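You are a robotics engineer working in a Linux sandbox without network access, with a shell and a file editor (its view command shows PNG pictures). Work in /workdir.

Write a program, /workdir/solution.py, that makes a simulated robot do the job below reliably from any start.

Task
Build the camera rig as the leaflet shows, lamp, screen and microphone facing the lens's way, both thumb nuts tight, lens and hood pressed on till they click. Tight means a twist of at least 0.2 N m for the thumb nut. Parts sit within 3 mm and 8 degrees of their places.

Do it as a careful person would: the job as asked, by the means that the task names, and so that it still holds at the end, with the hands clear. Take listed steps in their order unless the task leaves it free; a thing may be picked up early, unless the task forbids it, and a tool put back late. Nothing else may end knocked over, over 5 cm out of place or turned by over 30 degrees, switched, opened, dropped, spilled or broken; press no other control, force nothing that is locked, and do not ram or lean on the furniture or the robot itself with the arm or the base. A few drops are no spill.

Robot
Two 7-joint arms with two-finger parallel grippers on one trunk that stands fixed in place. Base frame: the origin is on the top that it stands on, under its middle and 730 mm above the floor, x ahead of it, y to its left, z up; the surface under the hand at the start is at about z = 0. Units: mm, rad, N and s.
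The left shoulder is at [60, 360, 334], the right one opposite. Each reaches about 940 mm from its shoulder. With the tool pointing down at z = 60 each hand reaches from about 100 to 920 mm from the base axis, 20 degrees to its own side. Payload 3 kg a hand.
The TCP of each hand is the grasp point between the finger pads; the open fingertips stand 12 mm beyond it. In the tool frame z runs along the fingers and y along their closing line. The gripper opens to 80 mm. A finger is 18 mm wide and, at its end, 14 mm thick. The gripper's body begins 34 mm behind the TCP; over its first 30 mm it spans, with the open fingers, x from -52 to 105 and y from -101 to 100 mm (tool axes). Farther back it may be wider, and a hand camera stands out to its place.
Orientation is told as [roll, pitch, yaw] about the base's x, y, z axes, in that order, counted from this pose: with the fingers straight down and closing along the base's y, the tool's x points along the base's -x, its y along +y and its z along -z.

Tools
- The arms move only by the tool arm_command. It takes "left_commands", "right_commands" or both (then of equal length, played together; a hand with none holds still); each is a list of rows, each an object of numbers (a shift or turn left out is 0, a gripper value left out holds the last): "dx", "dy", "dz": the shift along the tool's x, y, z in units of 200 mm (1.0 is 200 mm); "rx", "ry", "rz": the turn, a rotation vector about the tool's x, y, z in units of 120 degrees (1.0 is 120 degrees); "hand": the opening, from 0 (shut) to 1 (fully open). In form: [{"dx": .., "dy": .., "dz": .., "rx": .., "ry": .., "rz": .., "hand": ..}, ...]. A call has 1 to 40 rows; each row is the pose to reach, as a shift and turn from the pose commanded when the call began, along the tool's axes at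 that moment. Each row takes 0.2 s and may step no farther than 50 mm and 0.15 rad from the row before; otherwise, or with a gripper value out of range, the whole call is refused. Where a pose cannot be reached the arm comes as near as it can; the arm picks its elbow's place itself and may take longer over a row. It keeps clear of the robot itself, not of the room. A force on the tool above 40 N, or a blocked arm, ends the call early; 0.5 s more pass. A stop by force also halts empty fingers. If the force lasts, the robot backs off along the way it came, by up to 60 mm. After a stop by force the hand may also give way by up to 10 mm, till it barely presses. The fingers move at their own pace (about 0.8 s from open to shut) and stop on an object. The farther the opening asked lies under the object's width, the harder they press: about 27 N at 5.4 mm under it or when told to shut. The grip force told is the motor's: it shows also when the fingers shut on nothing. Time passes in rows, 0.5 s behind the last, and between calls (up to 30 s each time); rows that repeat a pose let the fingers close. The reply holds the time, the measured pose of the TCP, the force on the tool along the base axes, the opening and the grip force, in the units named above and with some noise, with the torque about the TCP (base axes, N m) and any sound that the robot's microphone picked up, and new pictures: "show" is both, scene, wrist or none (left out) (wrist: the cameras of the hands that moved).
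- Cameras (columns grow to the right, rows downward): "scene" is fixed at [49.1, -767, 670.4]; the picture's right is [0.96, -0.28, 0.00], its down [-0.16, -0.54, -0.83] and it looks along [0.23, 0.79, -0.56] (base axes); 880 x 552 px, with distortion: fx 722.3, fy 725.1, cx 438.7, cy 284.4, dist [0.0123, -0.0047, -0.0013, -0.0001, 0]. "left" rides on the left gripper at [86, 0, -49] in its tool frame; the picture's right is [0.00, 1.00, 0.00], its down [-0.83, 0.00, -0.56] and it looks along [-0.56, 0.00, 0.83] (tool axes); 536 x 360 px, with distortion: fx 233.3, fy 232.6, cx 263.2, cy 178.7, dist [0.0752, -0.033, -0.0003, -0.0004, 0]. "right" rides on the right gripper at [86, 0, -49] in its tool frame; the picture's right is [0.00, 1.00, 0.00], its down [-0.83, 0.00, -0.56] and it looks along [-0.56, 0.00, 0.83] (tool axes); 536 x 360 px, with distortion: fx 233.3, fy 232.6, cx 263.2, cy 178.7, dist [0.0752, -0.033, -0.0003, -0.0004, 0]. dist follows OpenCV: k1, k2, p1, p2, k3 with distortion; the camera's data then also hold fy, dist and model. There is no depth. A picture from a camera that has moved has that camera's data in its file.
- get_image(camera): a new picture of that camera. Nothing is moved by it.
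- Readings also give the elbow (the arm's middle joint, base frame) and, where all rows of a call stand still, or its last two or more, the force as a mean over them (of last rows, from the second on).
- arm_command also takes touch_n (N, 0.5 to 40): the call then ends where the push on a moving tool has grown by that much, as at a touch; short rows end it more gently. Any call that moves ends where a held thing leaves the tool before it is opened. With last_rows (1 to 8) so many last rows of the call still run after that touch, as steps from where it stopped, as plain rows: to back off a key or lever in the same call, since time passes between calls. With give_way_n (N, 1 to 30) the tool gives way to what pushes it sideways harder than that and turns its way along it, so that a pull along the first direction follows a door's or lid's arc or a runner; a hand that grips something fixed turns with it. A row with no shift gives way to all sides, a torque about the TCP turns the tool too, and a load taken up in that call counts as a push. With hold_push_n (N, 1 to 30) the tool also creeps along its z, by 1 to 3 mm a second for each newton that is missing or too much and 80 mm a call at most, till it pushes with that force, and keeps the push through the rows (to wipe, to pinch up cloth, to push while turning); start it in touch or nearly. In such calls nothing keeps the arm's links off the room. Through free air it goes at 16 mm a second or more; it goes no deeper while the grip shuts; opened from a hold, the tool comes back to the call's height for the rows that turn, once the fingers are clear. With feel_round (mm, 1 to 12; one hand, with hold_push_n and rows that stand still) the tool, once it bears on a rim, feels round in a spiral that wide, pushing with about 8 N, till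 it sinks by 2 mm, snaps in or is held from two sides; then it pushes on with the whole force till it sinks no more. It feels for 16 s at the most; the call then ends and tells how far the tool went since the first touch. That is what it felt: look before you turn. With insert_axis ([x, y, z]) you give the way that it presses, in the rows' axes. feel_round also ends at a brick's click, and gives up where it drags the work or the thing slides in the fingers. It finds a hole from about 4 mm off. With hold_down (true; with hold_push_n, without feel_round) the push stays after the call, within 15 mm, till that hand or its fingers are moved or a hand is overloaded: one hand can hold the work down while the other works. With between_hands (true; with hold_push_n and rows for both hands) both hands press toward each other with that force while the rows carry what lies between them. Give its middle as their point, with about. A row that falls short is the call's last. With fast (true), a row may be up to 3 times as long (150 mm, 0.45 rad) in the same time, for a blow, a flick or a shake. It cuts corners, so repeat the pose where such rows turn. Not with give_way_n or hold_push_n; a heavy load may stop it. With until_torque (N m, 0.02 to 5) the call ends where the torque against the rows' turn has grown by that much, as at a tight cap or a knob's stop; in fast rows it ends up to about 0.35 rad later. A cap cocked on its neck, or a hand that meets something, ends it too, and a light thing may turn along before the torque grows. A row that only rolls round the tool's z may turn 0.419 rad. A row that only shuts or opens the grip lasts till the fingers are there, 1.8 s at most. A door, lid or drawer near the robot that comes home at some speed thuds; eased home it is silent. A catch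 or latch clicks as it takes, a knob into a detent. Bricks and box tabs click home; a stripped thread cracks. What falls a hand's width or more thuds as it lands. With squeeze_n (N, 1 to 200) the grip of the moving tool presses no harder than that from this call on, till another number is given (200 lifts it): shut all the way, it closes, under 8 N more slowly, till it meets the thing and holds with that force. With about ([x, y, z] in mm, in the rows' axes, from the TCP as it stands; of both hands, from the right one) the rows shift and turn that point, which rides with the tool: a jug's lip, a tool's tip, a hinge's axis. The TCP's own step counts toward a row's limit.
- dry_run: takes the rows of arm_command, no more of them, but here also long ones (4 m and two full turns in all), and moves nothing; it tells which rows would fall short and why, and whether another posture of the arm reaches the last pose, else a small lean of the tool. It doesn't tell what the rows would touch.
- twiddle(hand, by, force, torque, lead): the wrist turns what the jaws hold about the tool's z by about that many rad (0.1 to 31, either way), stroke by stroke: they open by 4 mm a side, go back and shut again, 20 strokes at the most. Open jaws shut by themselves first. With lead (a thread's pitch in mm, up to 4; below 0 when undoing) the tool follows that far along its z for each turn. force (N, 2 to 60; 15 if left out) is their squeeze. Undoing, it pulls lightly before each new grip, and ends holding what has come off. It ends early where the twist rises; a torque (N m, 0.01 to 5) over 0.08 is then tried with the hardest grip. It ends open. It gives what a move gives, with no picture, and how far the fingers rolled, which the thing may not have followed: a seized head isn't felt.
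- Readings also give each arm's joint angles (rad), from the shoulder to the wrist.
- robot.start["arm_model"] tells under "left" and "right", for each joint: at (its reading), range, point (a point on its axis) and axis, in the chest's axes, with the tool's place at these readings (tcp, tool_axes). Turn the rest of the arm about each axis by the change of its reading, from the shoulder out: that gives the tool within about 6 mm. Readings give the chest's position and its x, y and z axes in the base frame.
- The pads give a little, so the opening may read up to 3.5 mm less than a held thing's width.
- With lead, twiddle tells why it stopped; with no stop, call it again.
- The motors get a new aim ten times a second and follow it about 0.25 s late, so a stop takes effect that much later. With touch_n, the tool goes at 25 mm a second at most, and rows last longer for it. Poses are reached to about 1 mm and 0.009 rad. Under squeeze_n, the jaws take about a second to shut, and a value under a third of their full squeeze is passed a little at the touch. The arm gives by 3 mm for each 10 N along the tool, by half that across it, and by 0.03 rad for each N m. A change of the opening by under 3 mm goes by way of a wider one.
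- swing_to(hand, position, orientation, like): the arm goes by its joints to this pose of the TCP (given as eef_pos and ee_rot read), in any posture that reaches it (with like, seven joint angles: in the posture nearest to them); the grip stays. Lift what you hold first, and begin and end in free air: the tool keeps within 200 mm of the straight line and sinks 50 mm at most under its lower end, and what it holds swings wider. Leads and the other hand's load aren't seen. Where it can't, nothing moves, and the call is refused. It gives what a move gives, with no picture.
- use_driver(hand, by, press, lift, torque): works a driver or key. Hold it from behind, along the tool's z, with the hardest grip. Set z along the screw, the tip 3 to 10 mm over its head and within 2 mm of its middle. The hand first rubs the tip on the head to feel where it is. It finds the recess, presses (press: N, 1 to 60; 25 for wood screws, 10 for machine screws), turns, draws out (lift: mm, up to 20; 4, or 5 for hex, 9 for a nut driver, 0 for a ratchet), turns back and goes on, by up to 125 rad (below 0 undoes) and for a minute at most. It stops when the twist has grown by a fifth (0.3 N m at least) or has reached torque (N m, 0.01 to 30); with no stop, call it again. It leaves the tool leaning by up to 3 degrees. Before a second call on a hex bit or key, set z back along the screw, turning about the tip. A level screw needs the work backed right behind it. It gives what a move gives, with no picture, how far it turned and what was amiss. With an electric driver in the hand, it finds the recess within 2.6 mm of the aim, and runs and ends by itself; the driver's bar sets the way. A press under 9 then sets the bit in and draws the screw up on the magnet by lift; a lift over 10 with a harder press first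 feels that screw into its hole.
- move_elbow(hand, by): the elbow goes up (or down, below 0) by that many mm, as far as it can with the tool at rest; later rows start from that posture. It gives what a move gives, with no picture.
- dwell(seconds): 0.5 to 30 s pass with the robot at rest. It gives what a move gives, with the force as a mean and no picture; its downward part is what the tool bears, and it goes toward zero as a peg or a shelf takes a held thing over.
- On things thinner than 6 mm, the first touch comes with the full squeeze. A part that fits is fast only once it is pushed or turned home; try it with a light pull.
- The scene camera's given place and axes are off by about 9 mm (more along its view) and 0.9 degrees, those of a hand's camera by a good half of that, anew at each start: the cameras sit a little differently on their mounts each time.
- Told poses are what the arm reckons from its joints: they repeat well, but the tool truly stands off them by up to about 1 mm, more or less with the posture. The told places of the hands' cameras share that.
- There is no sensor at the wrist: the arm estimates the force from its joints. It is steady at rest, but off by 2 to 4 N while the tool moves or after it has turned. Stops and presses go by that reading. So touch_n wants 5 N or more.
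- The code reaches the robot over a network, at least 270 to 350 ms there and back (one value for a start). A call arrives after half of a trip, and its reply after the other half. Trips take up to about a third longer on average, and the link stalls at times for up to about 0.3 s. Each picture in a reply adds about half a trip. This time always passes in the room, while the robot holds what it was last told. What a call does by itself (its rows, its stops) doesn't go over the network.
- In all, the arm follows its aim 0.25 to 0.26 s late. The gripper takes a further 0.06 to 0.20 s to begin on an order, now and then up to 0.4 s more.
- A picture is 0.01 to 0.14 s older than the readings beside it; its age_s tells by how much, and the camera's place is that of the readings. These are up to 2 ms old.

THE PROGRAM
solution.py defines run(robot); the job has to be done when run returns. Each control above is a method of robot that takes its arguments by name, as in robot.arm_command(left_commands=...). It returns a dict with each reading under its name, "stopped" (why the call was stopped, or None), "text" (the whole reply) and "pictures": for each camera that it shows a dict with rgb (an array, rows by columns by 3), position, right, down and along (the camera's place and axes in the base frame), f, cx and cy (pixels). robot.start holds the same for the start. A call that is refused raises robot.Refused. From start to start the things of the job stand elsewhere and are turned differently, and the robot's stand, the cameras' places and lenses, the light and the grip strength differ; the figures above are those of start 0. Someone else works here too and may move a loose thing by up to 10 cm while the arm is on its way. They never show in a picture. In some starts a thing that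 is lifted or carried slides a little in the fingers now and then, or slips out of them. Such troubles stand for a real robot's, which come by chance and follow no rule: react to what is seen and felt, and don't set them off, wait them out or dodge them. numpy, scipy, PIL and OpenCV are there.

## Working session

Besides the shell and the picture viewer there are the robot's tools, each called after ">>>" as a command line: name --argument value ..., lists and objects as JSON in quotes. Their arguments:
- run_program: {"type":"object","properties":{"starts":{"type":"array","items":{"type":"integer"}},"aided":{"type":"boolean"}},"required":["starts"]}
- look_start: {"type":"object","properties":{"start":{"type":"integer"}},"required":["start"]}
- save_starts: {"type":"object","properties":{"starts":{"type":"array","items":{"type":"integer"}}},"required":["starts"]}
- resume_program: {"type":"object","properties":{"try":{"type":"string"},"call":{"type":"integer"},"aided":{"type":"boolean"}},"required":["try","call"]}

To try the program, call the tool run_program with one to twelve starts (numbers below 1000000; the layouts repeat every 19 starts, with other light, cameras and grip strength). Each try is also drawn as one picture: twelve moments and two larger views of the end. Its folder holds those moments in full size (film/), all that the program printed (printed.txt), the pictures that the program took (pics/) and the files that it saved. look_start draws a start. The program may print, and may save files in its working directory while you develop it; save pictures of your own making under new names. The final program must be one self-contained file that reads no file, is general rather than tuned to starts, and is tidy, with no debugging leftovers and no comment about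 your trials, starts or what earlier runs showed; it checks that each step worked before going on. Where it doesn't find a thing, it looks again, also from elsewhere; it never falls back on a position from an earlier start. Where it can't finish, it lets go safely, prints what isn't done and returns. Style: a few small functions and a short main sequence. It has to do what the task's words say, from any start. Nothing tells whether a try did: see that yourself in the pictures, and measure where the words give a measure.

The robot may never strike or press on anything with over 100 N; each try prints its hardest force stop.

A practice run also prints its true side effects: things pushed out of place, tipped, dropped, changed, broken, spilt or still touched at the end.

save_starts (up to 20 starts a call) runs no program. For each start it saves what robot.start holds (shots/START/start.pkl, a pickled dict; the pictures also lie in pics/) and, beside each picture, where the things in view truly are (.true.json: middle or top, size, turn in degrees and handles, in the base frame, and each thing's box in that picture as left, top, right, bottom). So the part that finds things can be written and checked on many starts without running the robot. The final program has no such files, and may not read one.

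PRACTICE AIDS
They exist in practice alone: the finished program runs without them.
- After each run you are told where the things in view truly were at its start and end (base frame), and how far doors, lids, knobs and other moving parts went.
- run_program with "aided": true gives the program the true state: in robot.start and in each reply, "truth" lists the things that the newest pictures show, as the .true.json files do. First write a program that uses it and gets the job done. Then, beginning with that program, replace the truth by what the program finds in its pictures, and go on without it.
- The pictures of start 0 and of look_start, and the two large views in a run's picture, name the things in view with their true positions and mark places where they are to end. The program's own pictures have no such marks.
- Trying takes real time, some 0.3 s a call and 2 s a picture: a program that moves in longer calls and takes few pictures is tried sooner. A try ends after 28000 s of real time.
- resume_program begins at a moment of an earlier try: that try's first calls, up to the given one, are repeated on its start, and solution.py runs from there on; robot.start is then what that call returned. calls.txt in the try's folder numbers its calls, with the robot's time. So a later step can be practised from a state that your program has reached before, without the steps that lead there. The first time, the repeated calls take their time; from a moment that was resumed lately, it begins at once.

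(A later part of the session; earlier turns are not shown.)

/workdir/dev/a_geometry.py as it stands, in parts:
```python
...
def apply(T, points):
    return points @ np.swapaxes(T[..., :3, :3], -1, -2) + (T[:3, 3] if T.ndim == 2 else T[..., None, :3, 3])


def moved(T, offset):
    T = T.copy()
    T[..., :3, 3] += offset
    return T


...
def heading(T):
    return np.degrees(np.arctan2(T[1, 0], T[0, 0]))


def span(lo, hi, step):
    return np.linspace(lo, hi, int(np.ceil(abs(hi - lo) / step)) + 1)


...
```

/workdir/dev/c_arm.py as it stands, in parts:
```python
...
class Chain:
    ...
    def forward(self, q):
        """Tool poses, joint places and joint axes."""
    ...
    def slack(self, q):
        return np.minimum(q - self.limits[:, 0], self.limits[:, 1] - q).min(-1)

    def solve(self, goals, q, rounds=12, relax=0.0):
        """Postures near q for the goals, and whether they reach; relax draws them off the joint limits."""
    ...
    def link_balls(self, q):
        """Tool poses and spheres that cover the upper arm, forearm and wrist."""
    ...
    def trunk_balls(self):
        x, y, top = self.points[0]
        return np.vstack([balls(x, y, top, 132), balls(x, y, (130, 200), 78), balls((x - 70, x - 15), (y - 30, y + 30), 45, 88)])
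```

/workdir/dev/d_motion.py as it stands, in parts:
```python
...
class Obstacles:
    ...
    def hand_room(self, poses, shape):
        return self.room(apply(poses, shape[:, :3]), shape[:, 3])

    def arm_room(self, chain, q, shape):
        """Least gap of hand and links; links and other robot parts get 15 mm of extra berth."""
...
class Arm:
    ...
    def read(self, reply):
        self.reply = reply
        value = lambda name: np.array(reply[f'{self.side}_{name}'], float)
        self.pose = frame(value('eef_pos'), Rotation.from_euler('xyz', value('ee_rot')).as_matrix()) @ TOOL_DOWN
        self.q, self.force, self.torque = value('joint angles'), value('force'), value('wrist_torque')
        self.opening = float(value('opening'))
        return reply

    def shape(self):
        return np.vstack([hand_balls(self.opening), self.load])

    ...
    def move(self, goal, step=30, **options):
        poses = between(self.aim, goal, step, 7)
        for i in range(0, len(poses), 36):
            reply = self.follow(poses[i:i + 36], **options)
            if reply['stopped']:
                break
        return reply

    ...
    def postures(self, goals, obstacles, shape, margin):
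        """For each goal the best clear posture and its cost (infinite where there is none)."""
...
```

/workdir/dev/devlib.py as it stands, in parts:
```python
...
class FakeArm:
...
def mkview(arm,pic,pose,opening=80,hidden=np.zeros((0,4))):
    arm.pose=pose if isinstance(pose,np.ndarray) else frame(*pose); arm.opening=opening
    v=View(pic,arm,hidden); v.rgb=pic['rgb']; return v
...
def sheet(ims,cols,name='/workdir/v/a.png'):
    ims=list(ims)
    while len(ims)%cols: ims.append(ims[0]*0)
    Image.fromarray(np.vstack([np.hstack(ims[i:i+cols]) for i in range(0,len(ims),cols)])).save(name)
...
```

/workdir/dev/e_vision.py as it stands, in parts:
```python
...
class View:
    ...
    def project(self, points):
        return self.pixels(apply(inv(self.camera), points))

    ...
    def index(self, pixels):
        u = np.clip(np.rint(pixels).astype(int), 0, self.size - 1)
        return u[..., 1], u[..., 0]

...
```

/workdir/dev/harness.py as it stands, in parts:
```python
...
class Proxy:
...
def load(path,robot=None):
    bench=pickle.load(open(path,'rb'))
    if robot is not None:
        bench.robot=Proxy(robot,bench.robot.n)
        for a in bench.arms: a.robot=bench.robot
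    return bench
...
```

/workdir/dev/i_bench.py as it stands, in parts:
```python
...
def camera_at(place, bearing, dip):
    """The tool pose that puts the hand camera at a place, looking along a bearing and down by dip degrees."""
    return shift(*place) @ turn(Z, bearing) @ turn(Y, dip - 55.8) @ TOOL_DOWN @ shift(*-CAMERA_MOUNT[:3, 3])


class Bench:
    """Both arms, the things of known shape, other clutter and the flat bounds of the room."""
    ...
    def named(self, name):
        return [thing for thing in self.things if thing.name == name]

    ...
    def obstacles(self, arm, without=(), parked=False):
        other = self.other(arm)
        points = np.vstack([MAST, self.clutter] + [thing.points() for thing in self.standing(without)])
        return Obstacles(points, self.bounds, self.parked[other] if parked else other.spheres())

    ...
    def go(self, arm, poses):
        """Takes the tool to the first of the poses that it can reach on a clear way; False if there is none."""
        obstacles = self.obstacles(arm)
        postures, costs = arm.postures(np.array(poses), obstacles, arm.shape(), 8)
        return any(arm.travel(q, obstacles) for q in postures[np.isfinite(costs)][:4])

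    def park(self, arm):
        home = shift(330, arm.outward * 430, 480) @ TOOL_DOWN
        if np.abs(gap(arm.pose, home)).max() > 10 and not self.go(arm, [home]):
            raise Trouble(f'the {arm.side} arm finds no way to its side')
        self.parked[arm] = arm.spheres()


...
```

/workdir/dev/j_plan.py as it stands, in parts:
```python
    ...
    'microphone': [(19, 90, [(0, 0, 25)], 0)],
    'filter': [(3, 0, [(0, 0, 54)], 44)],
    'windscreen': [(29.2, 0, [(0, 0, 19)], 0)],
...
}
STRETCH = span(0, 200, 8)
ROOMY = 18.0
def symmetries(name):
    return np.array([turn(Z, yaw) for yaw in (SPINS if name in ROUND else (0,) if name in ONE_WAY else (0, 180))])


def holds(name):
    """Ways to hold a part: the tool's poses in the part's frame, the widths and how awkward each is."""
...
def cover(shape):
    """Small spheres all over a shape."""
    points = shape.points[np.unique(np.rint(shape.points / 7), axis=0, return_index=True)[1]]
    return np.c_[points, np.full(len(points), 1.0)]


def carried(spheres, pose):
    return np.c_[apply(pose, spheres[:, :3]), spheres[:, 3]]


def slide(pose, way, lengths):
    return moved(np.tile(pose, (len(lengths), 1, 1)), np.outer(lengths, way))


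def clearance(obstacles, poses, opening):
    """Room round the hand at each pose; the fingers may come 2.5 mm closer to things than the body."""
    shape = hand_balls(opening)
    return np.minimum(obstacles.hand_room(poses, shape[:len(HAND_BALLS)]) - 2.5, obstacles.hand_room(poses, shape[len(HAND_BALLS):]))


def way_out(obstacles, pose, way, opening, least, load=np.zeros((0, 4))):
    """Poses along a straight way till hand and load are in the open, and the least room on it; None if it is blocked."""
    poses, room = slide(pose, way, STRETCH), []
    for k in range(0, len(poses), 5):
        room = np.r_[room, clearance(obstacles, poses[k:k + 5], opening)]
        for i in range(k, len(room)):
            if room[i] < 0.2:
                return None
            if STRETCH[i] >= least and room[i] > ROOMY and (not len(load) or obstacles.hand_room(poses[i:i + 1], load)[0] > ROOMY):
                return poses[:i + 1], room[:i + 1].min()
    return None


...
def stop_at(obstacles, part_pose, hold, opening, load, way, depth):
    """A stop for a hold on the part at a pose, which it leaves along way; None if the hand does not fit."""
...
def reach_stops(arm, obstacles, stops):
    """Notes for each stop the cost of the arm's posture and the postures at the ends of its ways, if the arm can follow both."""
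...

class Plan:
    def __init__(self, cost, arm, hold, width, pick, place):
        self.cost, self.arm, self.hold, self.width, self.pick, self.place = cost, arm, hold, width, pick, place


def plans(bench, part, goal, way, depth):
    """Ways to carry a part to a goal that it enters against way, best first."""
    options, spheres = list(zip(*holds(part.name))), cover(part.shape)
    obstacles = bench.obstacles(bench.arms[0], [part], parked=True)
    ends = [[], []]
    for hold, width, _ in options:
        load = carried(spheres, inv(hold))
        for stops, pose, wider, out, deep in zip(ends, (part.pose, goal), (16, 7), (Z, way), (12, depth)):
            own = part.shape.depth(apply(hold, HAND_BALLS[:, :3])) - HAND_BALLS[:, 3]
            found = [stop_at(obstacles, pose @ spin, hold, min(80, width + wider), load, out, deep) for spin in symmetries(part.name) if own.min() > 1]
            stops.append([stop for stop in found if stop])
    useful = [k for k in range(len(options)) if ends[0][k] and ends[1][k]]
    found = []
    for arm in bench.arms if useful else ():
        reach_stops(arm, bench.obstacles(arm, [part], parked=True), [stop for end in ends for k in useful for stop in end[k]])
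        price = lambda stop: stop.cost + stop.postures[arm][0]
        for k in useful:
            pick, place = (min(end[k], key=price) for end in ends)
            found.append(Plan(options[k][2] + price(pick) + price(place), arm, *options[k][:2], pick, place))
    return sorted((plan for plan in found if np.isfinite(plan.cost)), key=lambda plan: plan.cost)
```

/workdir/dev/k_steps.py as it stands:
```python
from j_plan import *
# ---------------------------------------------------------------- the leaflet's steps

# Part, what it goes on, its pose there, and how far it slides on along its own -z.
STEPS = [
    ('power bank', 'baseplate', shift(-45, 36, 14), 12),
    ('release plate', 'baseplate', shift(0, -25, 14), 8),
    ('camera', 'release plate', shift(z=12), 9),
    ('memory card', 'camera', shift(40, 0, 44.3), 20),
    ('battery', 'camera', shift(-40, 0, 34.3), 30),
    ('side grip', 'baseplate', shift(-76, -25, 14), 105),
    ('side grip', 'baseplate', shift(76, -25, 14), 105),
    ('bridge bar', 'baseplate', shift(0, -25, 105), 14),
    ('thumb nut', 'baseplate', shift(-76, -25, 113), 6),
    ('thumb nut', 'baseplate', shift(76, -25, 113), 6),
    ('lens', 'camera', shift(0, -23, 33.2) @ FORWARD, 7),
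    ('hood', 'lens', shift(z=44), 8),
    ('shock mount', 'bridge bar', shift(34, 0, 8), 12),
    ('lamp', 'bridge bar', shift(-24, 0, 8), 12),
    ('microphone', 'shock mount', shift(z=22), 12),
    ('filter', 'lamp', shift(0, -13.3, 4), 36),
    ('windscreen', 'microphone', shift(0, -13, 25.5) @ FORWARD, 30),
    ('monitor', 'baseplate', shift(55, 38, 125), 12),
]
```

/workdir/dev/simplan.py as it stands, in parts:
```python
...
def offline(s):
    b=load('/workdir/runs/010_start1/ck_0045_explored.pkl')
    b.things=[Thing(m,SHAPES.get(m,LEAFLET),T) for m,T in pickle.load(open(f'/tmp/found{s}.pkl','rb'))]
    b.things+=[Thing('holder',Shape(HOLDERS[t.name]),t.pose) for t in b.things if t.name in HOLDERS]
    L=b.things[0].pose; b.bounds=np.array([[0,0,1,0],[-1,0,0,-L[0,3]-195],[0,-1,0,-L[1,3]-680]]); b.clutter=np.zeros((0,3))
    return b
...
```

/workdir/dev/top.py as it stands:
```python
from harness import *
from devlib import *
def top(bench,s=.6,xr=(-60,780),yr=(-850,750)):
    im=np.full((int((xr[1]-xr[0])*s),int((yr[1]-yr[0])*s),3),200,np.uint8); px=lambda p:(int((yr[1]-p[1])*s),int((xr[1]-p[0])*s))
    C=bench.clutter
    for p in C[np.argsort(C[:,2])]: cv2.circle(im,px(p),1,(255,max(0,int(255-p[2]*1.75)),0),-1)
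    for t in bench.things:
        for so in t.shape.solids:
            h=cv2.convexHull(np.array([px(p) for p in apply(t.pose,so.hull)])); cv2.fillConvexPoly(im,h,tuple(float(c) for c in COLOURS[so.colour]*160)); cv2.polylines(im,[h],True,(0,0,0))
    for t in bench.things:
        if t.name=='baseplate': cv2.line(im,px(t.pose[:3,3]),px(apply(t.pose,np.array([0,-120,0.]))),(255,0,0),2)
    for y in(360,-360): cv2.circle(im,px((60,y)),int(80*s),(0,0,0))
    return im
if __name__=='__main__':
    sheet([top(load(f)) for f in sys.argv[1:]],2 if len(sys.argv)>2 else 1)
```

```bash
cd /workdir/dev; ls
cat > /tmp/why.py <<'E'
import sys; sys.path.insert(0,'/workdir/dev')
from simplan import *
def why(b,part,goal,depth):
    ob=b.obstacles(b.arms[0],[part],parked=True); sp=cover(part.shape)
    for hold,width,c in zip(*holds(part.name)):
        own=(part.shape.depth(apply(hold,HAND_BALLS[:,:3]))-HAND_BALLS[:,3]).min(); line=f'  w{width} tilt{np.degrees(np.arcsin(hold[2,0])):.0f} at{hold[:3,3].round()} own{own:.0f}'
        for pose,wider,out,deep in zip((part.pose,goal),(16,7),(Z,goal[:3,2]),(12,depth)):
            S=symmetries(part.name); cl=clearance(ob,pose@S@hold,min(80,width+wider))
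            st=[stop_at(ob,pose@s,hold,min(80,width+wider),carried(sp,inv(hold)),out,deep) for s in S]; st=[x for x in st if x]
            line+=f' | cl{cl.max():.1f} n{(cl>.2).sum()} ways{len(st)}'
            if st:
                for a in b.arms: reach_stops(a,b.obstacles(a,[part],parked=True),st); line+=f' {a.side[0]}{min(x.postures[a][0] for x in st):.1f}'
        print(line)
s=int(sys.argv[1]); b=offline(s)
for name,host,seat,depth in STEPS:
    H=b.named(host)[0]; goal=H.pose@seat; part=[p for p in b.named(name) if p.parent is None][0]
    if name in sys.argv[2:]: print(name,part.pose[:2,3],round(heading(part.pose))); why(b,part,goal,depth)
    part.parent,part.local=H,seat
E
python /tmp/why.py 1 lens hood microphone filter
```

```text
__pycache__
a_geometry.py
b_shapes.py
base0.py
c_arm.py
cal.pkl
cal9r.npy
crop.py
d_motion.py
devlib.py
e_vision.py
f_parts.py
g_survey.py
h_find.py
harness.py
i_bench.py
j_plan.py
k_steps.py
kin0.py
model9.pkl
model9.py
simplan.py
survey0.py
top.py
tour.py
vis0.py
lens [314.25 146.69] -7
  w48 tilt-0 at[-0.  0. 31.] own12 | cl18.8 n24 ways24 l1.3 r0.4 | cl-0.6 n0 ways0
  w48 tilt15 at[ 1.  0. 31.] own8 | cl17.4 n24 ways24 l0.9 r0.4 | cl-16.9 n0 ways0
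  w48 tilt-15 at[-1.  0. 31.] own8 | cl17.4 n24 ways24 l1.0 r0.4 | cl6.6 n2 ways0
  w48 tilt30 at[ 1.  0. 31.] own2 | cl16.5 n24 ways24 l0.3 r0.4 | cl-5.7 n0 ways0
  w48 tilt-30 at[-2.  0. 31.] own2 | cl14.7 n22 ways22 l0.8 r0.5 | cl11.1 n5 ways0
  w48 tilt45 at[ 2.  0. 30.] own1 | cl16.2 n22 ways22 l0.3 r0.4 | cl10.7 n5 ways0
  w48 tilt-45 at[-2.  0. 30.] own1 | cl-14.9 n0 ways0 | cl10.8 n5 ways1 linf rinf
  w48 tilt60 at[ 3.  0. 30.] own5 | cl4.5 n19 ways18 l0.4 r0.5 | cl10.9 n7 ways4 linf rinf
  w48 tilt-60 at[-3.  0. 30.] own5 | cl-43.2 n0 ways0 | cl10.9 n3 ways3 linf rinf
hood [507.74 322.86] 20
  w53.6 tilt-0 at[-0.  0. 18.] own29 | cl5.8 n12 ways12 l0.3 rinf | cl1.8 n1 ways0
  w53.6 tilt15 at[ 1.  0. 18.] own23 | cl4.4 n9 ways9 l0.3 r1.8 | cl-16.9 n0 ways0
  w53.6 tilt-15 at[-1.  0. 18.] own25 | cl4.4 n12 ways12 l0.5 r0.5 | cl9.2 n4 ways0
  w53.6 tilt30 at[ 1.  0. 18.] own18 | cl3.5 n11 ways11 l0.3 r0.6 | cl-5.7 n0 ways0
  w53.6 tilt-30 at[-2.  0. 18.] own18 | cl1.7 n11 ways11 l0.6 r0.5 | cl8.6 n4 ways0
  w53.6 tilt45 at[ 2.  0. 17.] own9 | cl3.2 n11 ways11 l0.4 r0.6 | cl8.3 n4 ways0
  w53.6 tilt-45 at[-2.  0. 17.] own9 | cl-27.9 n0 ways0 | cl8.3 n4 ways1 linf rinf
  w53.6 tilt60 at[ 3.  0. 16.] own4 | cl-8.5 n0 ways0 | cl8.5 n5 ways4 linf rinf
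  w53.6 tilt-60 at[-3.  0. 16.] own4 | cl-56.2 n0 ways0 | cl8.5 n4 ways4 linf rinf
microphone [ 289.63 -105.95] 107
  w19 tilt-0 at[-0. -0. 28.] own27 | cl-20.8 n0 ways0 | cl2.8 n1 ways1 l0.3 r0.6
  w19 tilt15 at[ 0.  1. 28.] own21 | cl-6.1 n0 ways0 | cl2.4 n1 ways1 l0.3 r0.2
  w19 tilt-15 at[-0. -1. 28.] own23 | cl-18.0 n0 ways0 | cl2.4 n1 ways1 l0.4 r1.1
  w19 tilt30 at[ 0.  1. 28.] own15 | cl13.5 n1 ways1 linf rinf | cl0.5 n1 ways1 l0.3 r0.3
  w19 tilt-30 at[-0. -2. 28.] own16 | cl-36.8 n0 ways0 | cl0.5 n1 ways1 l0.8 rinf
  w19 tilt45 at[ 0.  2. 27.] own7 | cl12.9 n1 ways1 linf rinf | cl-0.6 n0 ways0
  w19 tilt-45 at[-0. -2. 27.] own8 | cl-50.2 n0 ways0 | cl-0.6 n0 ways0
  w19 tilt60 at[ 0.  3. 26.] own-0 | cl1.5 n1 ways1 linf rinf | cl-0.7 n0 ways0
  w19 tilt-60 at[-0. -3. 26.] own-3 | cl-46.2 n0 ways0 | cl-0.7 n0 ways0
  w19 tilt-0 at[ 0.  0. 28.] own27 | cl-14.6 n0 ways0 | cl2.8 n1 ways1 l0.5 r0.9
  w19 tilt15 at[-0. -1. 28.] own22 | cl-16.9 n0 ways0 | cl2.4 n1 ways1 l0.4 r1.2
  w19 tilt-15 at[ 0.  1. 28.] own23 | cl-7.2 n0 ways0 | cl2.4 n1 ways1 l0.5 r0.6
  w19 tilt30 at[-0. -1. 28.] own7 | cl-36.8 n0 ways0 | cl0.5 n1 ways1 l0.3 rinf
  w19 tilt-30 at[ 0.  2. 28.] own16 | cl2.6 n1 ways1 linf rinf | cl0.5 n1 ways1 l0.6 r0.6
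  w19 tilt45 at[-0. -2. 27.] own8 | cl-50.2 n0 ways0 | cl-0.6 n0 ways0
  w19 tilt-45 at[ 0.  2. 27.] own7 | cl-17.9 n0 ways0 | cl-0.6 n0 ways0
  w19 tilt60 at[-0. -3. 26.] own-3 | cl-43.2 n0 ways0 | cl-0.7 n0 ways0
  w19 tilt-60 at[ 0.  3. 26.] own-0 | cl-46.2 n0 ways0 | cl-0.7 n0 ways0
filter [ 542.08 -349.11] -102
  w3 tilt-0 at[-0.  0. 58.] own33 | cl27.5 n2 ways2 linf r0.3 | cl-1.9 n0 ways0
  w3 tilt15 at[ 1.  0. 59.] own29 | cl27.5 n2 ways2 linf r0.3 | cl-2.0 n0 ways0
  w3 tilt-15 at[-1.  0. 59.] own31 | cl27.5 n2 ways2 linf r0.4 | cl-2.0 n0 ways0
  w3 tilt30 at[ 1.  0. 60.] own25 | cl27.5 n2 ways2 linf r0.3 | cl-1.4 n0 ways0
  w3 tilt-30 at[-2.  0. 60.] own25 | cl27.5 n1 ways1 linf r0.5 | cl-1.4 n0 ways0
  w3 tilt45 at[ 2.  0. 60.] own16 | cl27.5 n2 ways2 linf r0.3 | cl-1.3 n0 ways0
  w3 tilt-45 at[-2.  0. 60.] own16 | cl20.3 n1 ways1 linf r0.6 | cl-1.3 n0 ways0
  w3 tilt60 at[ 3.  0. 59.] own9 | cl27.5 n1 ways1 linf r0.4 | cl-1.8 n0 ways0
  w3 tilt-60 at[-3.  0. 59.] own9 | cl-8.4 n0 ways0 | cl-1.8 n0 ways0
```

```bash
cd /workdir/dev; python - <<'E'
p='j_plan.py'; s=open(p).read()
a=s.index("def slide("); b=s.index("def clearance(")
s=s[:a]+s[b:]
a=s.index("def way_out("); b=s.index("class Plan:")
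s=s[:a]+'''def way_out(obstacles, pose, way, length, opening, load=np.zeros((0, 4))):
    """Shifts that lead length mm along way and then up till hand and load are in the open, and the least room on them; None if blocked."""
    offsets = np.outer(np.minimum(STRETCH, length), way) + np.outer(np.maximum(STRETCH - length, 0), Z)
    poses, least = moved(np.tile(pose, (len(offsets), 1, 1)), offsets), FAR
    for k in range(0, len(poses), 5):
        for i, room in enumerate(clearance(obstacles, poses[k:k + 5], opening), k):
            out = STRETCH[i] >= length
            spare = obstacles.hand_room(poses[i:i + 1], load)[0] if out and len(load) else FAR
            least = min(least, room)
            if min(room, spare) < 0.2:
                return None
            if out and min(room, spare) > ROOMY:
                return np.array([length * way, offsets[i]]), least
    return None


class Stop:
    """Where a hand picks up or sets down: the part's spin, the tool's pose and opening, and its ways out when empty and when laden."""

    def __init__(self, spin, pose, opening, empty, laden, cost):
        self.spin, self.pose, self.opening, self.empty, self.laden, self.cost = spin, pose, opening, empty, laden, cost
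        self.postures = {}


def stop_at(obstacles, part_pose, spin, hold, opening, load, way, length):
    """A stop for a hold on the part at a pose, which it leaves along way; None if the hand does not fit."""
    pose = part_pose @ spin @ hold
    if clearance(obstacles, pose[None], opening)[0] < 0.2:
        return None
    empty = way_out(obstacles, pose, -pose[:3, 2], 56, opening) or way_out(obstacles, pose, Z, 56, opening)
    laden = empty and way_out(obstacles, pose, way, length, opening, load)
    return laden and Stop(spin, pose, opening, empty[0], laden[0], 1.5 / (1 + min(empty[1], laden[1])))


def reach_stops(arm, obstacles, stops):
    """Notes for each stop the cost of the arm's posture and the postures at the ends of its ways, if the arm can follow both."""
    shape, poses = HAND_BALLS[::12], np.array([stop.pose for stop in stops])
    q, cost = arm.postures(poses, obstacles, shape, -8)
    ends = []
    for ways in np.array([(stop.empty, stop.laden) for stop in stops]).transpose(1, 2, 0, 3):
        end = q
        for offsets in ways:
            end, ok = arm.chain.solve(moved(poses, offsets), end, 7)
            cost[~ok | (arm.chain.slack(end) < 0.08) | (obstacles.arm_room(arm.chain, end, shape) < -8)] = np.inf
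        ends.append(end)
    for stop, *found in zip(stops, cost, *ends):
        stop.postures[arm] = found


'''+s[b:]
s=s.replace("(16, 7), (Z, way), (12, depth))","(16, 7), (Z, way), (24, depth + 14))")
s=s.replace("stop_at(obstacles, pose @ spin, hold,","stop_at(obstacles, pose, spin, hold,")
s=s.replace("[(0, 0, 54)], 44)","[(0, 0, 54)], 48)").replace("STRETCH = span(0, 200, 8)","STRETCH = span(0, 240, 8)")
open(p,'w').write(s)
E
sed -i 's/stop_at(ob,pose@s,hold/stop_at(ob,pose,s,hold/; s/(12,depth))/(24,depth+14))/' /tmp/why.py
(python simplan.py 0 1 2 3 4 5 6 7 8 > /tmp/o1 &  python simplan.py 9 10 11 12 13 14 15 16 17 18 > /tmp/o2; wait); cat /tmp/o1 /tmp/o2 | python -c "
import sys,re
for l in sys.stdin:
    print(l[:l.index('s ')+1], re.findall(r'\*\*(.*?)\*\*',l), re.findall(r'(?:lens|hood|windscr):\S+',l))"
```

```text
0 [449.  58.] 86 26s ['power bank', 'release plate', 'lens', 'hood', 'windscreen'] []
1 [419. -71.] -88 22s ['release plate', 'hood', 'shock mount', 'microphone'] ['lens:r60/2.4', 'windscr:l-30/1.7']
2 [410. -50.] -90 19s ['battery', 'thumb nut', 'hood', 'microphone', 'monitor'] ['lens:l60/2.2', 'windscr:r45/2.8']
3 [430.  13.] -86 25s ['release plate', 'shock mount'] ['lens:l60/2.0', 'hood:l45/2.4', 'windscr:l-30/1.7']
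4 [392. -33.] -92 28s ['power bank', 'release plate', 'hood', 'shock mount'] ['lens:l60/3.1', 'windscr:l45/2.5']
5 [435.  -5.] 89 25s ['release plate', 'lens', 'hood', 'windscreen'] []
6 [410.  50.] -90 29s ['release plate', 'bridge bar', 'lens', 'hood', 'microphone', 'windscreen'] []
7 [409. -62.] -18 31s ['release plate', 'bridge bar', 'thumb nut', 'thumb nut', 'lens', 'hood', 'monitor'] ['windscr:r45/1.9']
8 [381.   6.] -82 25s ['release plate', 'bridge bar', 'thumb nut', 'shock mount', 'windscreen'] ['lens:l60/2.7', 'hood:r45/2.9']
9 [399. -78.] -180 29s ['battery', 'bridge bar'] ['lens:r60/2.3', 'hood:l-15/1.6', 'windscr:l15/1.3']
10 [429. -76.] -104 27s ['microphone'] ['lens:l60/2.2', 'hood:l45/2.1', 'windscr:r45/2.1']
11 [361. -84.] -77 19s ['release plate', 'thumb nut', 'lens', 'hood', 'microphone', 'windscreen', 'monitor'] []
12 [416.  58.] -102 23s ['power bank', 'release plate', 'hood', 'windscreen'] ['lens:l60/3.2']
13 [425. -94.] -88 23s ['release plate', 'battery', 'thumb nut', 'thumb nut', 'hood', 'filter'] ['lens:l-30/1.5', 'windscr:r45/1.9']
14 [ 372. -134.] 11 25s ['release plate', 'microphone'] ['lens:l60/2.2', 'hood:r45/2.1', 'windscr:r30/1.3']
15 [308. 253.] 97 30s ['release plate', 'camera', 'side grip', 'bridge bar', 'thumb nut', 'thumb nut', 'lens', 'hood', 'microphone', 'monitor'] ['windscr:l-30/1.5']
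16 [422.  54.] -92 29s ['power bank', 'release plate', 'camera', 'hood'] ['lens:l60/2.2', 'windscr:r45/2.0']
17 [417.  61.] 90 24s ['power bank', 'release plate', 'battery', 'lens', 'hood', 'windscreen'] []
18 [425.  56.] -86 26s ['release plate', 'thumb nut'] ['lens:l60/2.4', 'hood:r45/2.3', 'windscr:r30/2.1']
```

```bash
cd /workdir/dev; cat > /tmp/why.py <<'E'
import sys; sys.path.insert(0,'/workdir/dev')
from simplan import *
def why(b,part,goal,depth):
    ob=b.obstacles(b.arms[0],[part],parked=True); sp=cover(part.shape); rows=[]
    for hold,width,c in zip(*holds(part.name)):
        own=(part.shape.depth(apply(hold,HAND_BALLS[:,:3]))-HAND_BALLS[:,3]).min(); tag=f'w{width:.0f}t{np.degrees(np.arcsin(hold[2,0])):.0f}x{hold[0,3]:.0f}'; row=[]
        for pose,wider,out,deep in zip((part.pose,goal),(16,7),(Z,goal[:3,2]),(24,depth+14)):
            S=symmetries(part.name); cl=clearance(ob,pose@S@hold,min(80,width+wider))
            st=[stop_at(ob,pose,s,hold,min(80,width+wider),carried(sp,inv(hold)),out,deep) for s in S]; st=[x for x in st if x]; ok=''
            for a in b.arms if st else ():
                reach_stops(a,b.obstacles(a,[part],parked=True),st); ok+=a.side[0]*bool(np.isfinite(min(x.postures[a][0] for x in st)))
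            row.append(None if cl.max()<.2 or own<=1 else f'{tag}({cl.max():.0f},{ok or ("noik" if st else "noway")})')
        rows.append(row)
    for k,n in enumerate(('pick','place')): print('  ',n,' '.join(r[k] for r in rows if r[k]))
if __name__=='__main__':
  s=int(sys.argv[1]); b=offline(s)
  for name,host,seat,depth in STEPS:
    H=b.named(host)[0]; goal=H.pose@seat; part=[p for p in b.named(name) if p.parent is None][0]
    if name in sys.argv[2:]: print(s,name,part.pose[:2,3].round(),round(heading(part.pose))); why(b,part,goal,depth)
    part.parent,part.local=H,seat
E
python /tmp/why.py 8 'release plate' 'bridge bar' 'thumb nut' 'shock mount' windscreen & python /tmp/why.py 4 'release plate' 'power bank' hood 'shock mount' > /tmp/o2; wait; cat /tmp/o2
python - <<'E'
from simplan import *
from top import top
sheet([top(offline(s),.42,(0,720),(-520,600)) for s in range(19)],4)
E
```

```text
8 release plate [296. 177.] -43
   pick w40t-0x-0(1,r) w40t15x1(2,lr) w40t-0x12(1,r) w40t15x13(2,lr) w40t-15x11(2,lr) w40t-0x-12(1,r) w40t15x-11(2,lr) w40t-15x-13(1,noik) w40t30x-10(2,lr) w40t-0x22(1,lr) w40t15x23(2,lr) w40t-15x21(2,lr) w40t-0x-22(1,r) w40t15x-21(2,lr) w40t-15x-23(0,noik) w40t30x-20(2,lr) w70t15x0(2,r) w70t-15x-0(2,r) w70t30x0(2,r) w70t-30x-0(0,r)
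   place w70t45x0(3,lr) w70t60x0(2,noik)
8 bridge bar [ 154. -101.] -20
   pick w36t-0x-0(1,noway) w36t15x1(1,noway) w36t30x1(2,noway) w36t45x2(2,noway) w36t-0x0(1,noway) w36t15x-1(1,noway) w36t-15x1(1,noway) w36t-0x15(1,noway) w36t15x16(1,noway) w36t-15x14(1,noway) w36t30x16(2,noway) w36t45x17(2,noway) w36t-0x15(1,noway) w36t15x14(1,noway) w36t-15x16(1,noway) w36t15x-14(1,noway) w36t30x-14(2,noway) w36t45x-13(2,noway) w36t-0x-15(1,noway) w36t15x-16(1,noway) w36t-15x-14(1,noway)
   place w36t-0x-0(7,lr) w36t15x1(7,lr) w36t-15x-1(7,lr) w36t30x1(7,lr) w36t-0x0(7,lr) w36t15x-1(7,lr) w36t-15x1(7,lr) w36t30x-1(7,lr) w36t-0x15(7,lr) w36t15x16(8,lr) w36t-15x14(7,lr) w36t30x16(5,lr) w36t-0x15(7,lr) w36t15x14(7,lr) w36t-15x16(8,lr) w36t30x14(7,lr) w36t-30x16(5,lr) w36t45x13(6,lr) w36t-0x-15(7,lr) w36t15x-14(7,lr) w36t-15x-16(8,lr) w36t30x-14(7,lr) w36t-30x-16(8,lr) w36t45x-13(6,lr) w36t-45x-17(8,lr) w36t-60x-18(4,r) w36t-0x-15(7,r) w36t15x-16(8,lr) w36t-15x-14(7,lr) w36t30x-16(8,lr)
8 thumb nut [ 118. -227.] 35
   pick w27t-0x-0(1,noik)
   place w27t-0x-0(2,lr)
8 thumb nut [ 192. -188.] -17
   pick w27t-0x-0(1,l)
   place w27t-0x-0(2,lr)
8 shock mount [148.  32.] -78
   pick w20t-0x-0(4,noik) w20t-15x-0(2,noik)
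   place w24t-0x-0(4,lr) w24t15x1(3,lr) w24t-15x-1(3,lr) w24t30x1(3,lr) w24t-30x-2(2,lr) w24t45x2(2,lr) w24t-45x-2(3,lr) w24t-60x-3(2,lr) w20t-0x-0(1,lr) w20t15x0(1,lr) w20t-15x-0(1,lr) w20t30x0(1,lr) w20t-30x-0(1,lr) w20t45x0(1,l) w20t-45x-0(1,lr) w20t60x0(1,noik)
8 windscreen [ 425. -251.] -8
   pick w29t-0x-0(10,lr) w29t15x1(8,lr) w29t-15x-1(8,lr) w29t30x1(8,lr) w29t-30x-2(6,r) w29t45x2(7,lr)
   place w29t-0x-0(10,noway) w29t15x1(10,noik) w29t-15x-1(10,noik) w29t30x1(10,noik) w29t-30x-2(10,noik) w29t45x2(10,noik) w29t-45x-2(10,noik) w29t60x3(10,lr) w29t-60x-3(10,lr)
4 power bank [ 119. -194.] 100
   pick w32t-0x-0(8,noik) w32t15x1(8,noik) w32t-15x-1(8,noik) w32t30x1(8,noik) w32t-30x-2(8,noik) w32t45x2(6,noik) w32t60x3(5,noik) w32t-0x14(16,noik) w32t15x15(16,noik) w32t-15x13(16,noik) w32t30x16(14,noik) w32t-30x12(12,noik) w32t45x16(7,noik) w32t60x17(6,noik) w32t-0x-14(16,noik) w32t15x-13(16,noik) w32t-15x-15(16,noik) w32t30x-12(12,noik) w32t-30x-16(14,noik) w32t45x-12(7,noik) w60t-0x-0(21,noik) w60t15x0(19,noik) w60t-15x-0(19,noik) w60t30x0(19,l) w60t-30x-0(17,l) w60t45x0(18,noik) w60t60x0(6,noik)
   place w32t-0x-0(5,lr) w32t15x1(8,lr) w32t-0x14(9,lr) w32t15x15(2,lr) w32t60x17(2,lr) w32t15x-13(4,lr) w60t45x0(3,noik)
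4 release plate [576. 400.] -53
   pick w40t-0x-0(1,l) w40t15x1(2,l) w40t-15x-1(2,l) w40t30x1(2,l) w40t-30x-2(0,l) w40t45x2(2,l) w40t-0x12(1,l) w40t15x13(2,l) w40t-15x11(2,l) w40t30x14(2,l) w40t-30x10(0,l) w40t-0x-12(1,l) w40t15x-11(2,l) w40t-15x-13(2,l) w40t30x-10(2,l) w40t-30x-14(0,l) w40t45x-10(2,l) w40t-0x22(1,l) w40t15x23(2,l) w40t-15x21(2,l) w40t30x24(2,l) w40t-30x20(0,l) w40t-0x-22(1,l) w40t15x-21(2,l) w40t-15x-23(2,l) w40t30x-20(2,l) w40t-30x-24(0,l) w70t-0x-0(1,l) w70t15x0(2,l) w70t-15x-0(2,l) w70t30x0(2,l) w70t-30x-0(0,l) w70t45x0(2,noway)
   place w70t45x0(3,lr)
4 hood [203. 415.] -10
   pick w54t-0x-0(6,noik) w54t15x1(4,noik) w54t-15x-1(4,noik) w54t30x1(4,noik) w54t-30x-2(2,r) w54t45x2(3,lr)
   place w54t-15x-1(3,noway) w54t-30x-2(9,noway) w54t45x2(8,noik) w54t-45x-2(8,noik) w54t60x3(9,r) w54t-60x-3(9,lr)
4 shock mount [502. -98.] -5
   pick 
   place w24t-0x-0(4,lr) w24t15x1(3,lr) w24t-15x-1(3,lr) w24t30x1(3,lr) w24t-30x-2(2,l) w24t45x2(2,l) w24t-45x-2(3,l) w24t-60x-3(2,l) w20t-0x-0(1,lr) w20t15x0(1,lr) w20t-15x-0(1,lr) w20t30x0(1,lr) w20t-30x-0(1,lr) w20t45x0(1,l) w20t-45x-0(1,lr) w20t60x0(1,noik)
```

View /workdir/v/a.png

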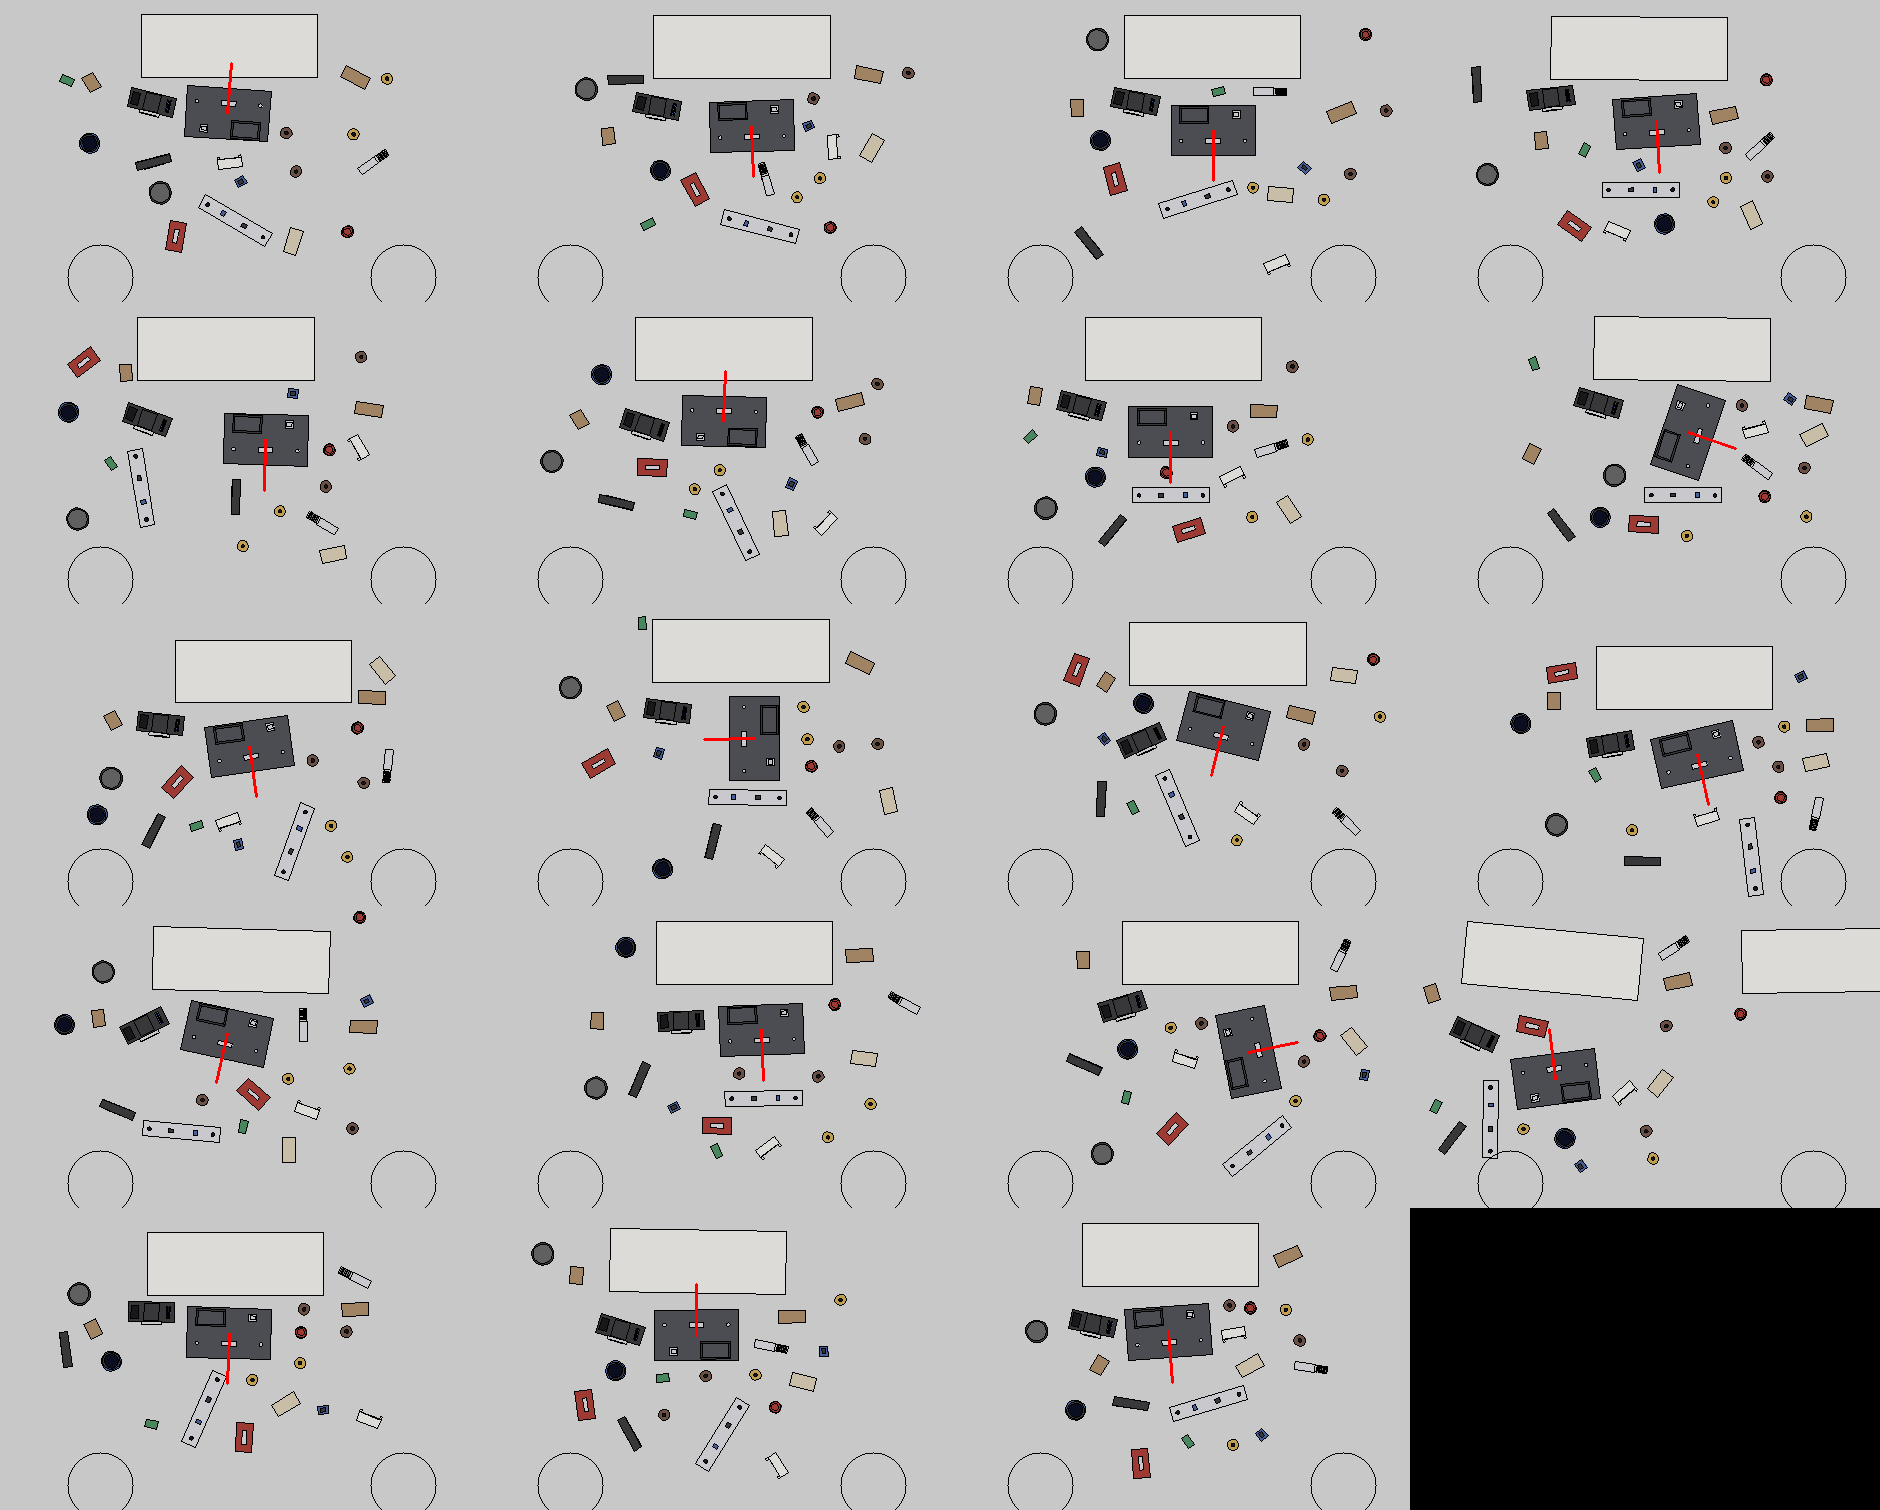

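```bash
cd /workdir; cat > solution.py <<'E'
import sys; sys.path.insert(0,'/workdir/dev')
from harness import *
from i_bench import *
def run(robot):
    bench=Bench(Proxy(robot)); L,R=bench.arms; out=[]
    for a in bench.arms: a.move(moved(a.pose,Z*max(0,400-a.pose[2,3])))
    bench.park(R); bench.park(L)
    for a,p,b,d in [(L,(380,-20,400),-150,45),(L,(330,100,420),-150,35),(L,(300,20,420),-105,25),(L,(260,60,420),-95,50),(R,(330,-100,420),150,35),(R,(260,-60,420),95,50)]:
        if a is R: bench.park(L)
        if bench.go(a,[camera_at(p,b,d)]):
            pic=robot.get_image(camera=a.side)['pictures'][a.side]; out.append((a.side,pic,a.pose,L.q,R.q))
        else: print('no',p)
    pickle.dump((out,L.chain,R.chain),open('shots.pkl','wb'))
E
```

```text
(no output)
```

>>> run_program --starts '[9]'

```text
start 9: the program ran to its end; ended at 29 s after 18 calls; force stops 0; side effects: none; picture: runs/011_start9/film.png
truly, at the start (base frame, mm): rig baseplate middle [399.0, -77.0, 69.0], turned -180.0 degrees; release plate middle [340.0, 294.0, 11.0], turned 120.0 degrees; video camera middle [461.0, 130.0, 39.0], turned -98.0 degrees; camera battery middle [673.0, 190.0, 21.0], turned -89.0 degrees; memory card middle [465.0, 252.0, 21.0], turned -62.0 degrees; side grip middle [387.0, -370.0, 45.0], turned -106.0 degrees; side grip middle [381.0, -279.0, 45.0], turned 115.0 degrees; bridge bar middle [259.0, -60.0, 10.0], turned 89.0 degrees; amber filter middle [579.0, -329.0, 34.0], turned -116.0 degrees; shock mount middle [364.0, 151.0, 17.0], turned -104.0 degrees; microphone middle [201.0, -232.0, 18.0], turned 130.0 degrees; windscreen middle [334.0, -212.0, 20.0], turned 77.0 degrees; monitor middle [154.0, 22.0, 31.0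], turned -13.0 degrees; power bank middle [251.0, -395.0, 20.0], turned 12.0 degrees; thumb nut middle [398.0, -203.0, 7.0], turned 36.0 degrees; thumb nut middle [475.0, -193.0, 7.0], turned 108.0 degrees
truly, at the end (base frame, mm): rig baseplate middle [399.0, -77.0, 69.0], turned -180.0 degrees; release plate middle [340.0, 294.0, 11.0], turned 120.0 degrees; video camera middle [461.0, 130.0, 39.0], turned -98.0 degrees; memory card middle [465.0, 252.0, 21.0], turned -62.0 degrees; side grip middle [387.0, -370.0, 45.0], turned -106.0 degrees; side grip middle [381.0, -279.0, 45.0], turned 115.0 degrees; bridge bar middle [259.0, -60.0, 10.0], turned 89.0 degrees; video lamp middle [119.0, -116.0, 26.0], turned -129.0 degrees; amber filter middle [579.0, -329.0, 34.0], turned -116.0 degrees; shock mount middle [364.0, 151.0, 17.0], turned -104.0 degrees; microphone middle [201.0, -232.0, 18.0], turned 130.0 degrees; windscreen middle [334.0, -212.0, 20.0], turned 77.0 degrees; monitor middle [154.0, 22.0, 31.0], turned -13.0 degrees; power bank middle [251.0, -395.0, 20.0], turned 12.0 degrees; thumb nut middle [398.0, -203.0, 7.0], turned 36.0 degrees; thumb nut middle [475.0, -193.0, 7.0], turned 108.0 degrees
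```

```bash
cd /workdir/dev; cat > /tmp/m.py <<'E'
import sys; sys.path.insert(0,'/workdir/dev')
from devlib import *
from i_bench import *
out,LC,RC=pickle.load(open('/workdir/runs/011_start9/shots.pkl','rb')); ims=[]
for side,pic,pose,lq,rq in out:
    v=mkview(FakeArm(side),pic,pose); im=np.ascontiguousarray(cv2.resize((255*np.clip(v.image*.5,0,1)**.7).astype(np.uint8),None,fx=1.25,fy=1.25)[::-1,::-1])
    px=lambda p:tuple((np.array([536,360])*1.25-1.25*(v.project(np.array(p,float))+.5)).astype(int).tolist())
    for z in range(0,700,100):
        for x,y in[(-45,-45),(60,-45),(60,45),(-45,45)]: cv2.circle(im,px((x,y,z)),2,(255,0,0),-1)
        cv2.circle(im,px((0,0,z)),2,(255,255,0),-1)
    ch,q=(RC,rq) if side=='left' else (LC,lq)
    T,P,A=ch.forward(q[None]); B=np.vstack([ch.trunk_balls(),ch.link_balls(q[None])[1][0][:6]])
    for b in B:
        c=apply(inv(v.camera),b[:3])
        if c[2]>100: cv2.circle(im,px(b[:3]),int(1.25*233*b[3]/c[2]),(0,255,0),1)
    ims.append(im)
print(LC.points,LC.axes,LC.limits)
sheet(ims,3)
E
python /tmp/m.py
```

```text
[[ 59.856   360.024   334.1    ]
 [ 59.856   360.024   334.1    ]
 [ 54.9554  361.52204 650.1    ]
 [131.56772 330.75268 651.4    ]
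 [481.724   190.19272 542.5    ]
 [481.724   190.19272 542.5    ]
 [563.43712 157.4254  435.5    ]] [[ 0.00000000e+00  0.00000000e+00 -1.00000000e+00]
 [ 2.92529586e-01  9.56256473e-01  0.00000000e+00]
 [ 1.54014237e-02 -4.69370093e-03 -9.99870374e-01]
 [ 3.72811507e-01  9.27906041e-01  1.39993476e-03]
 [-8.17766394e-01  3.27887039e-01  4.73020311e-01]
 [ 3.72139886e-01  9.28176651e-01  1.00002979e-04]
 [-9.99999995e-05 -3.99999998e-08  9.99999995e-01]] [[-2.86234  2.86234]
 [-1.72788  1.72788]
 [-2.86234  2.86234]
 [ 0.10472  3.03687]
 [-2.86234  2.86234]
 [-0.57596  3.12414]
 [-3.64774  2.07694]]
```

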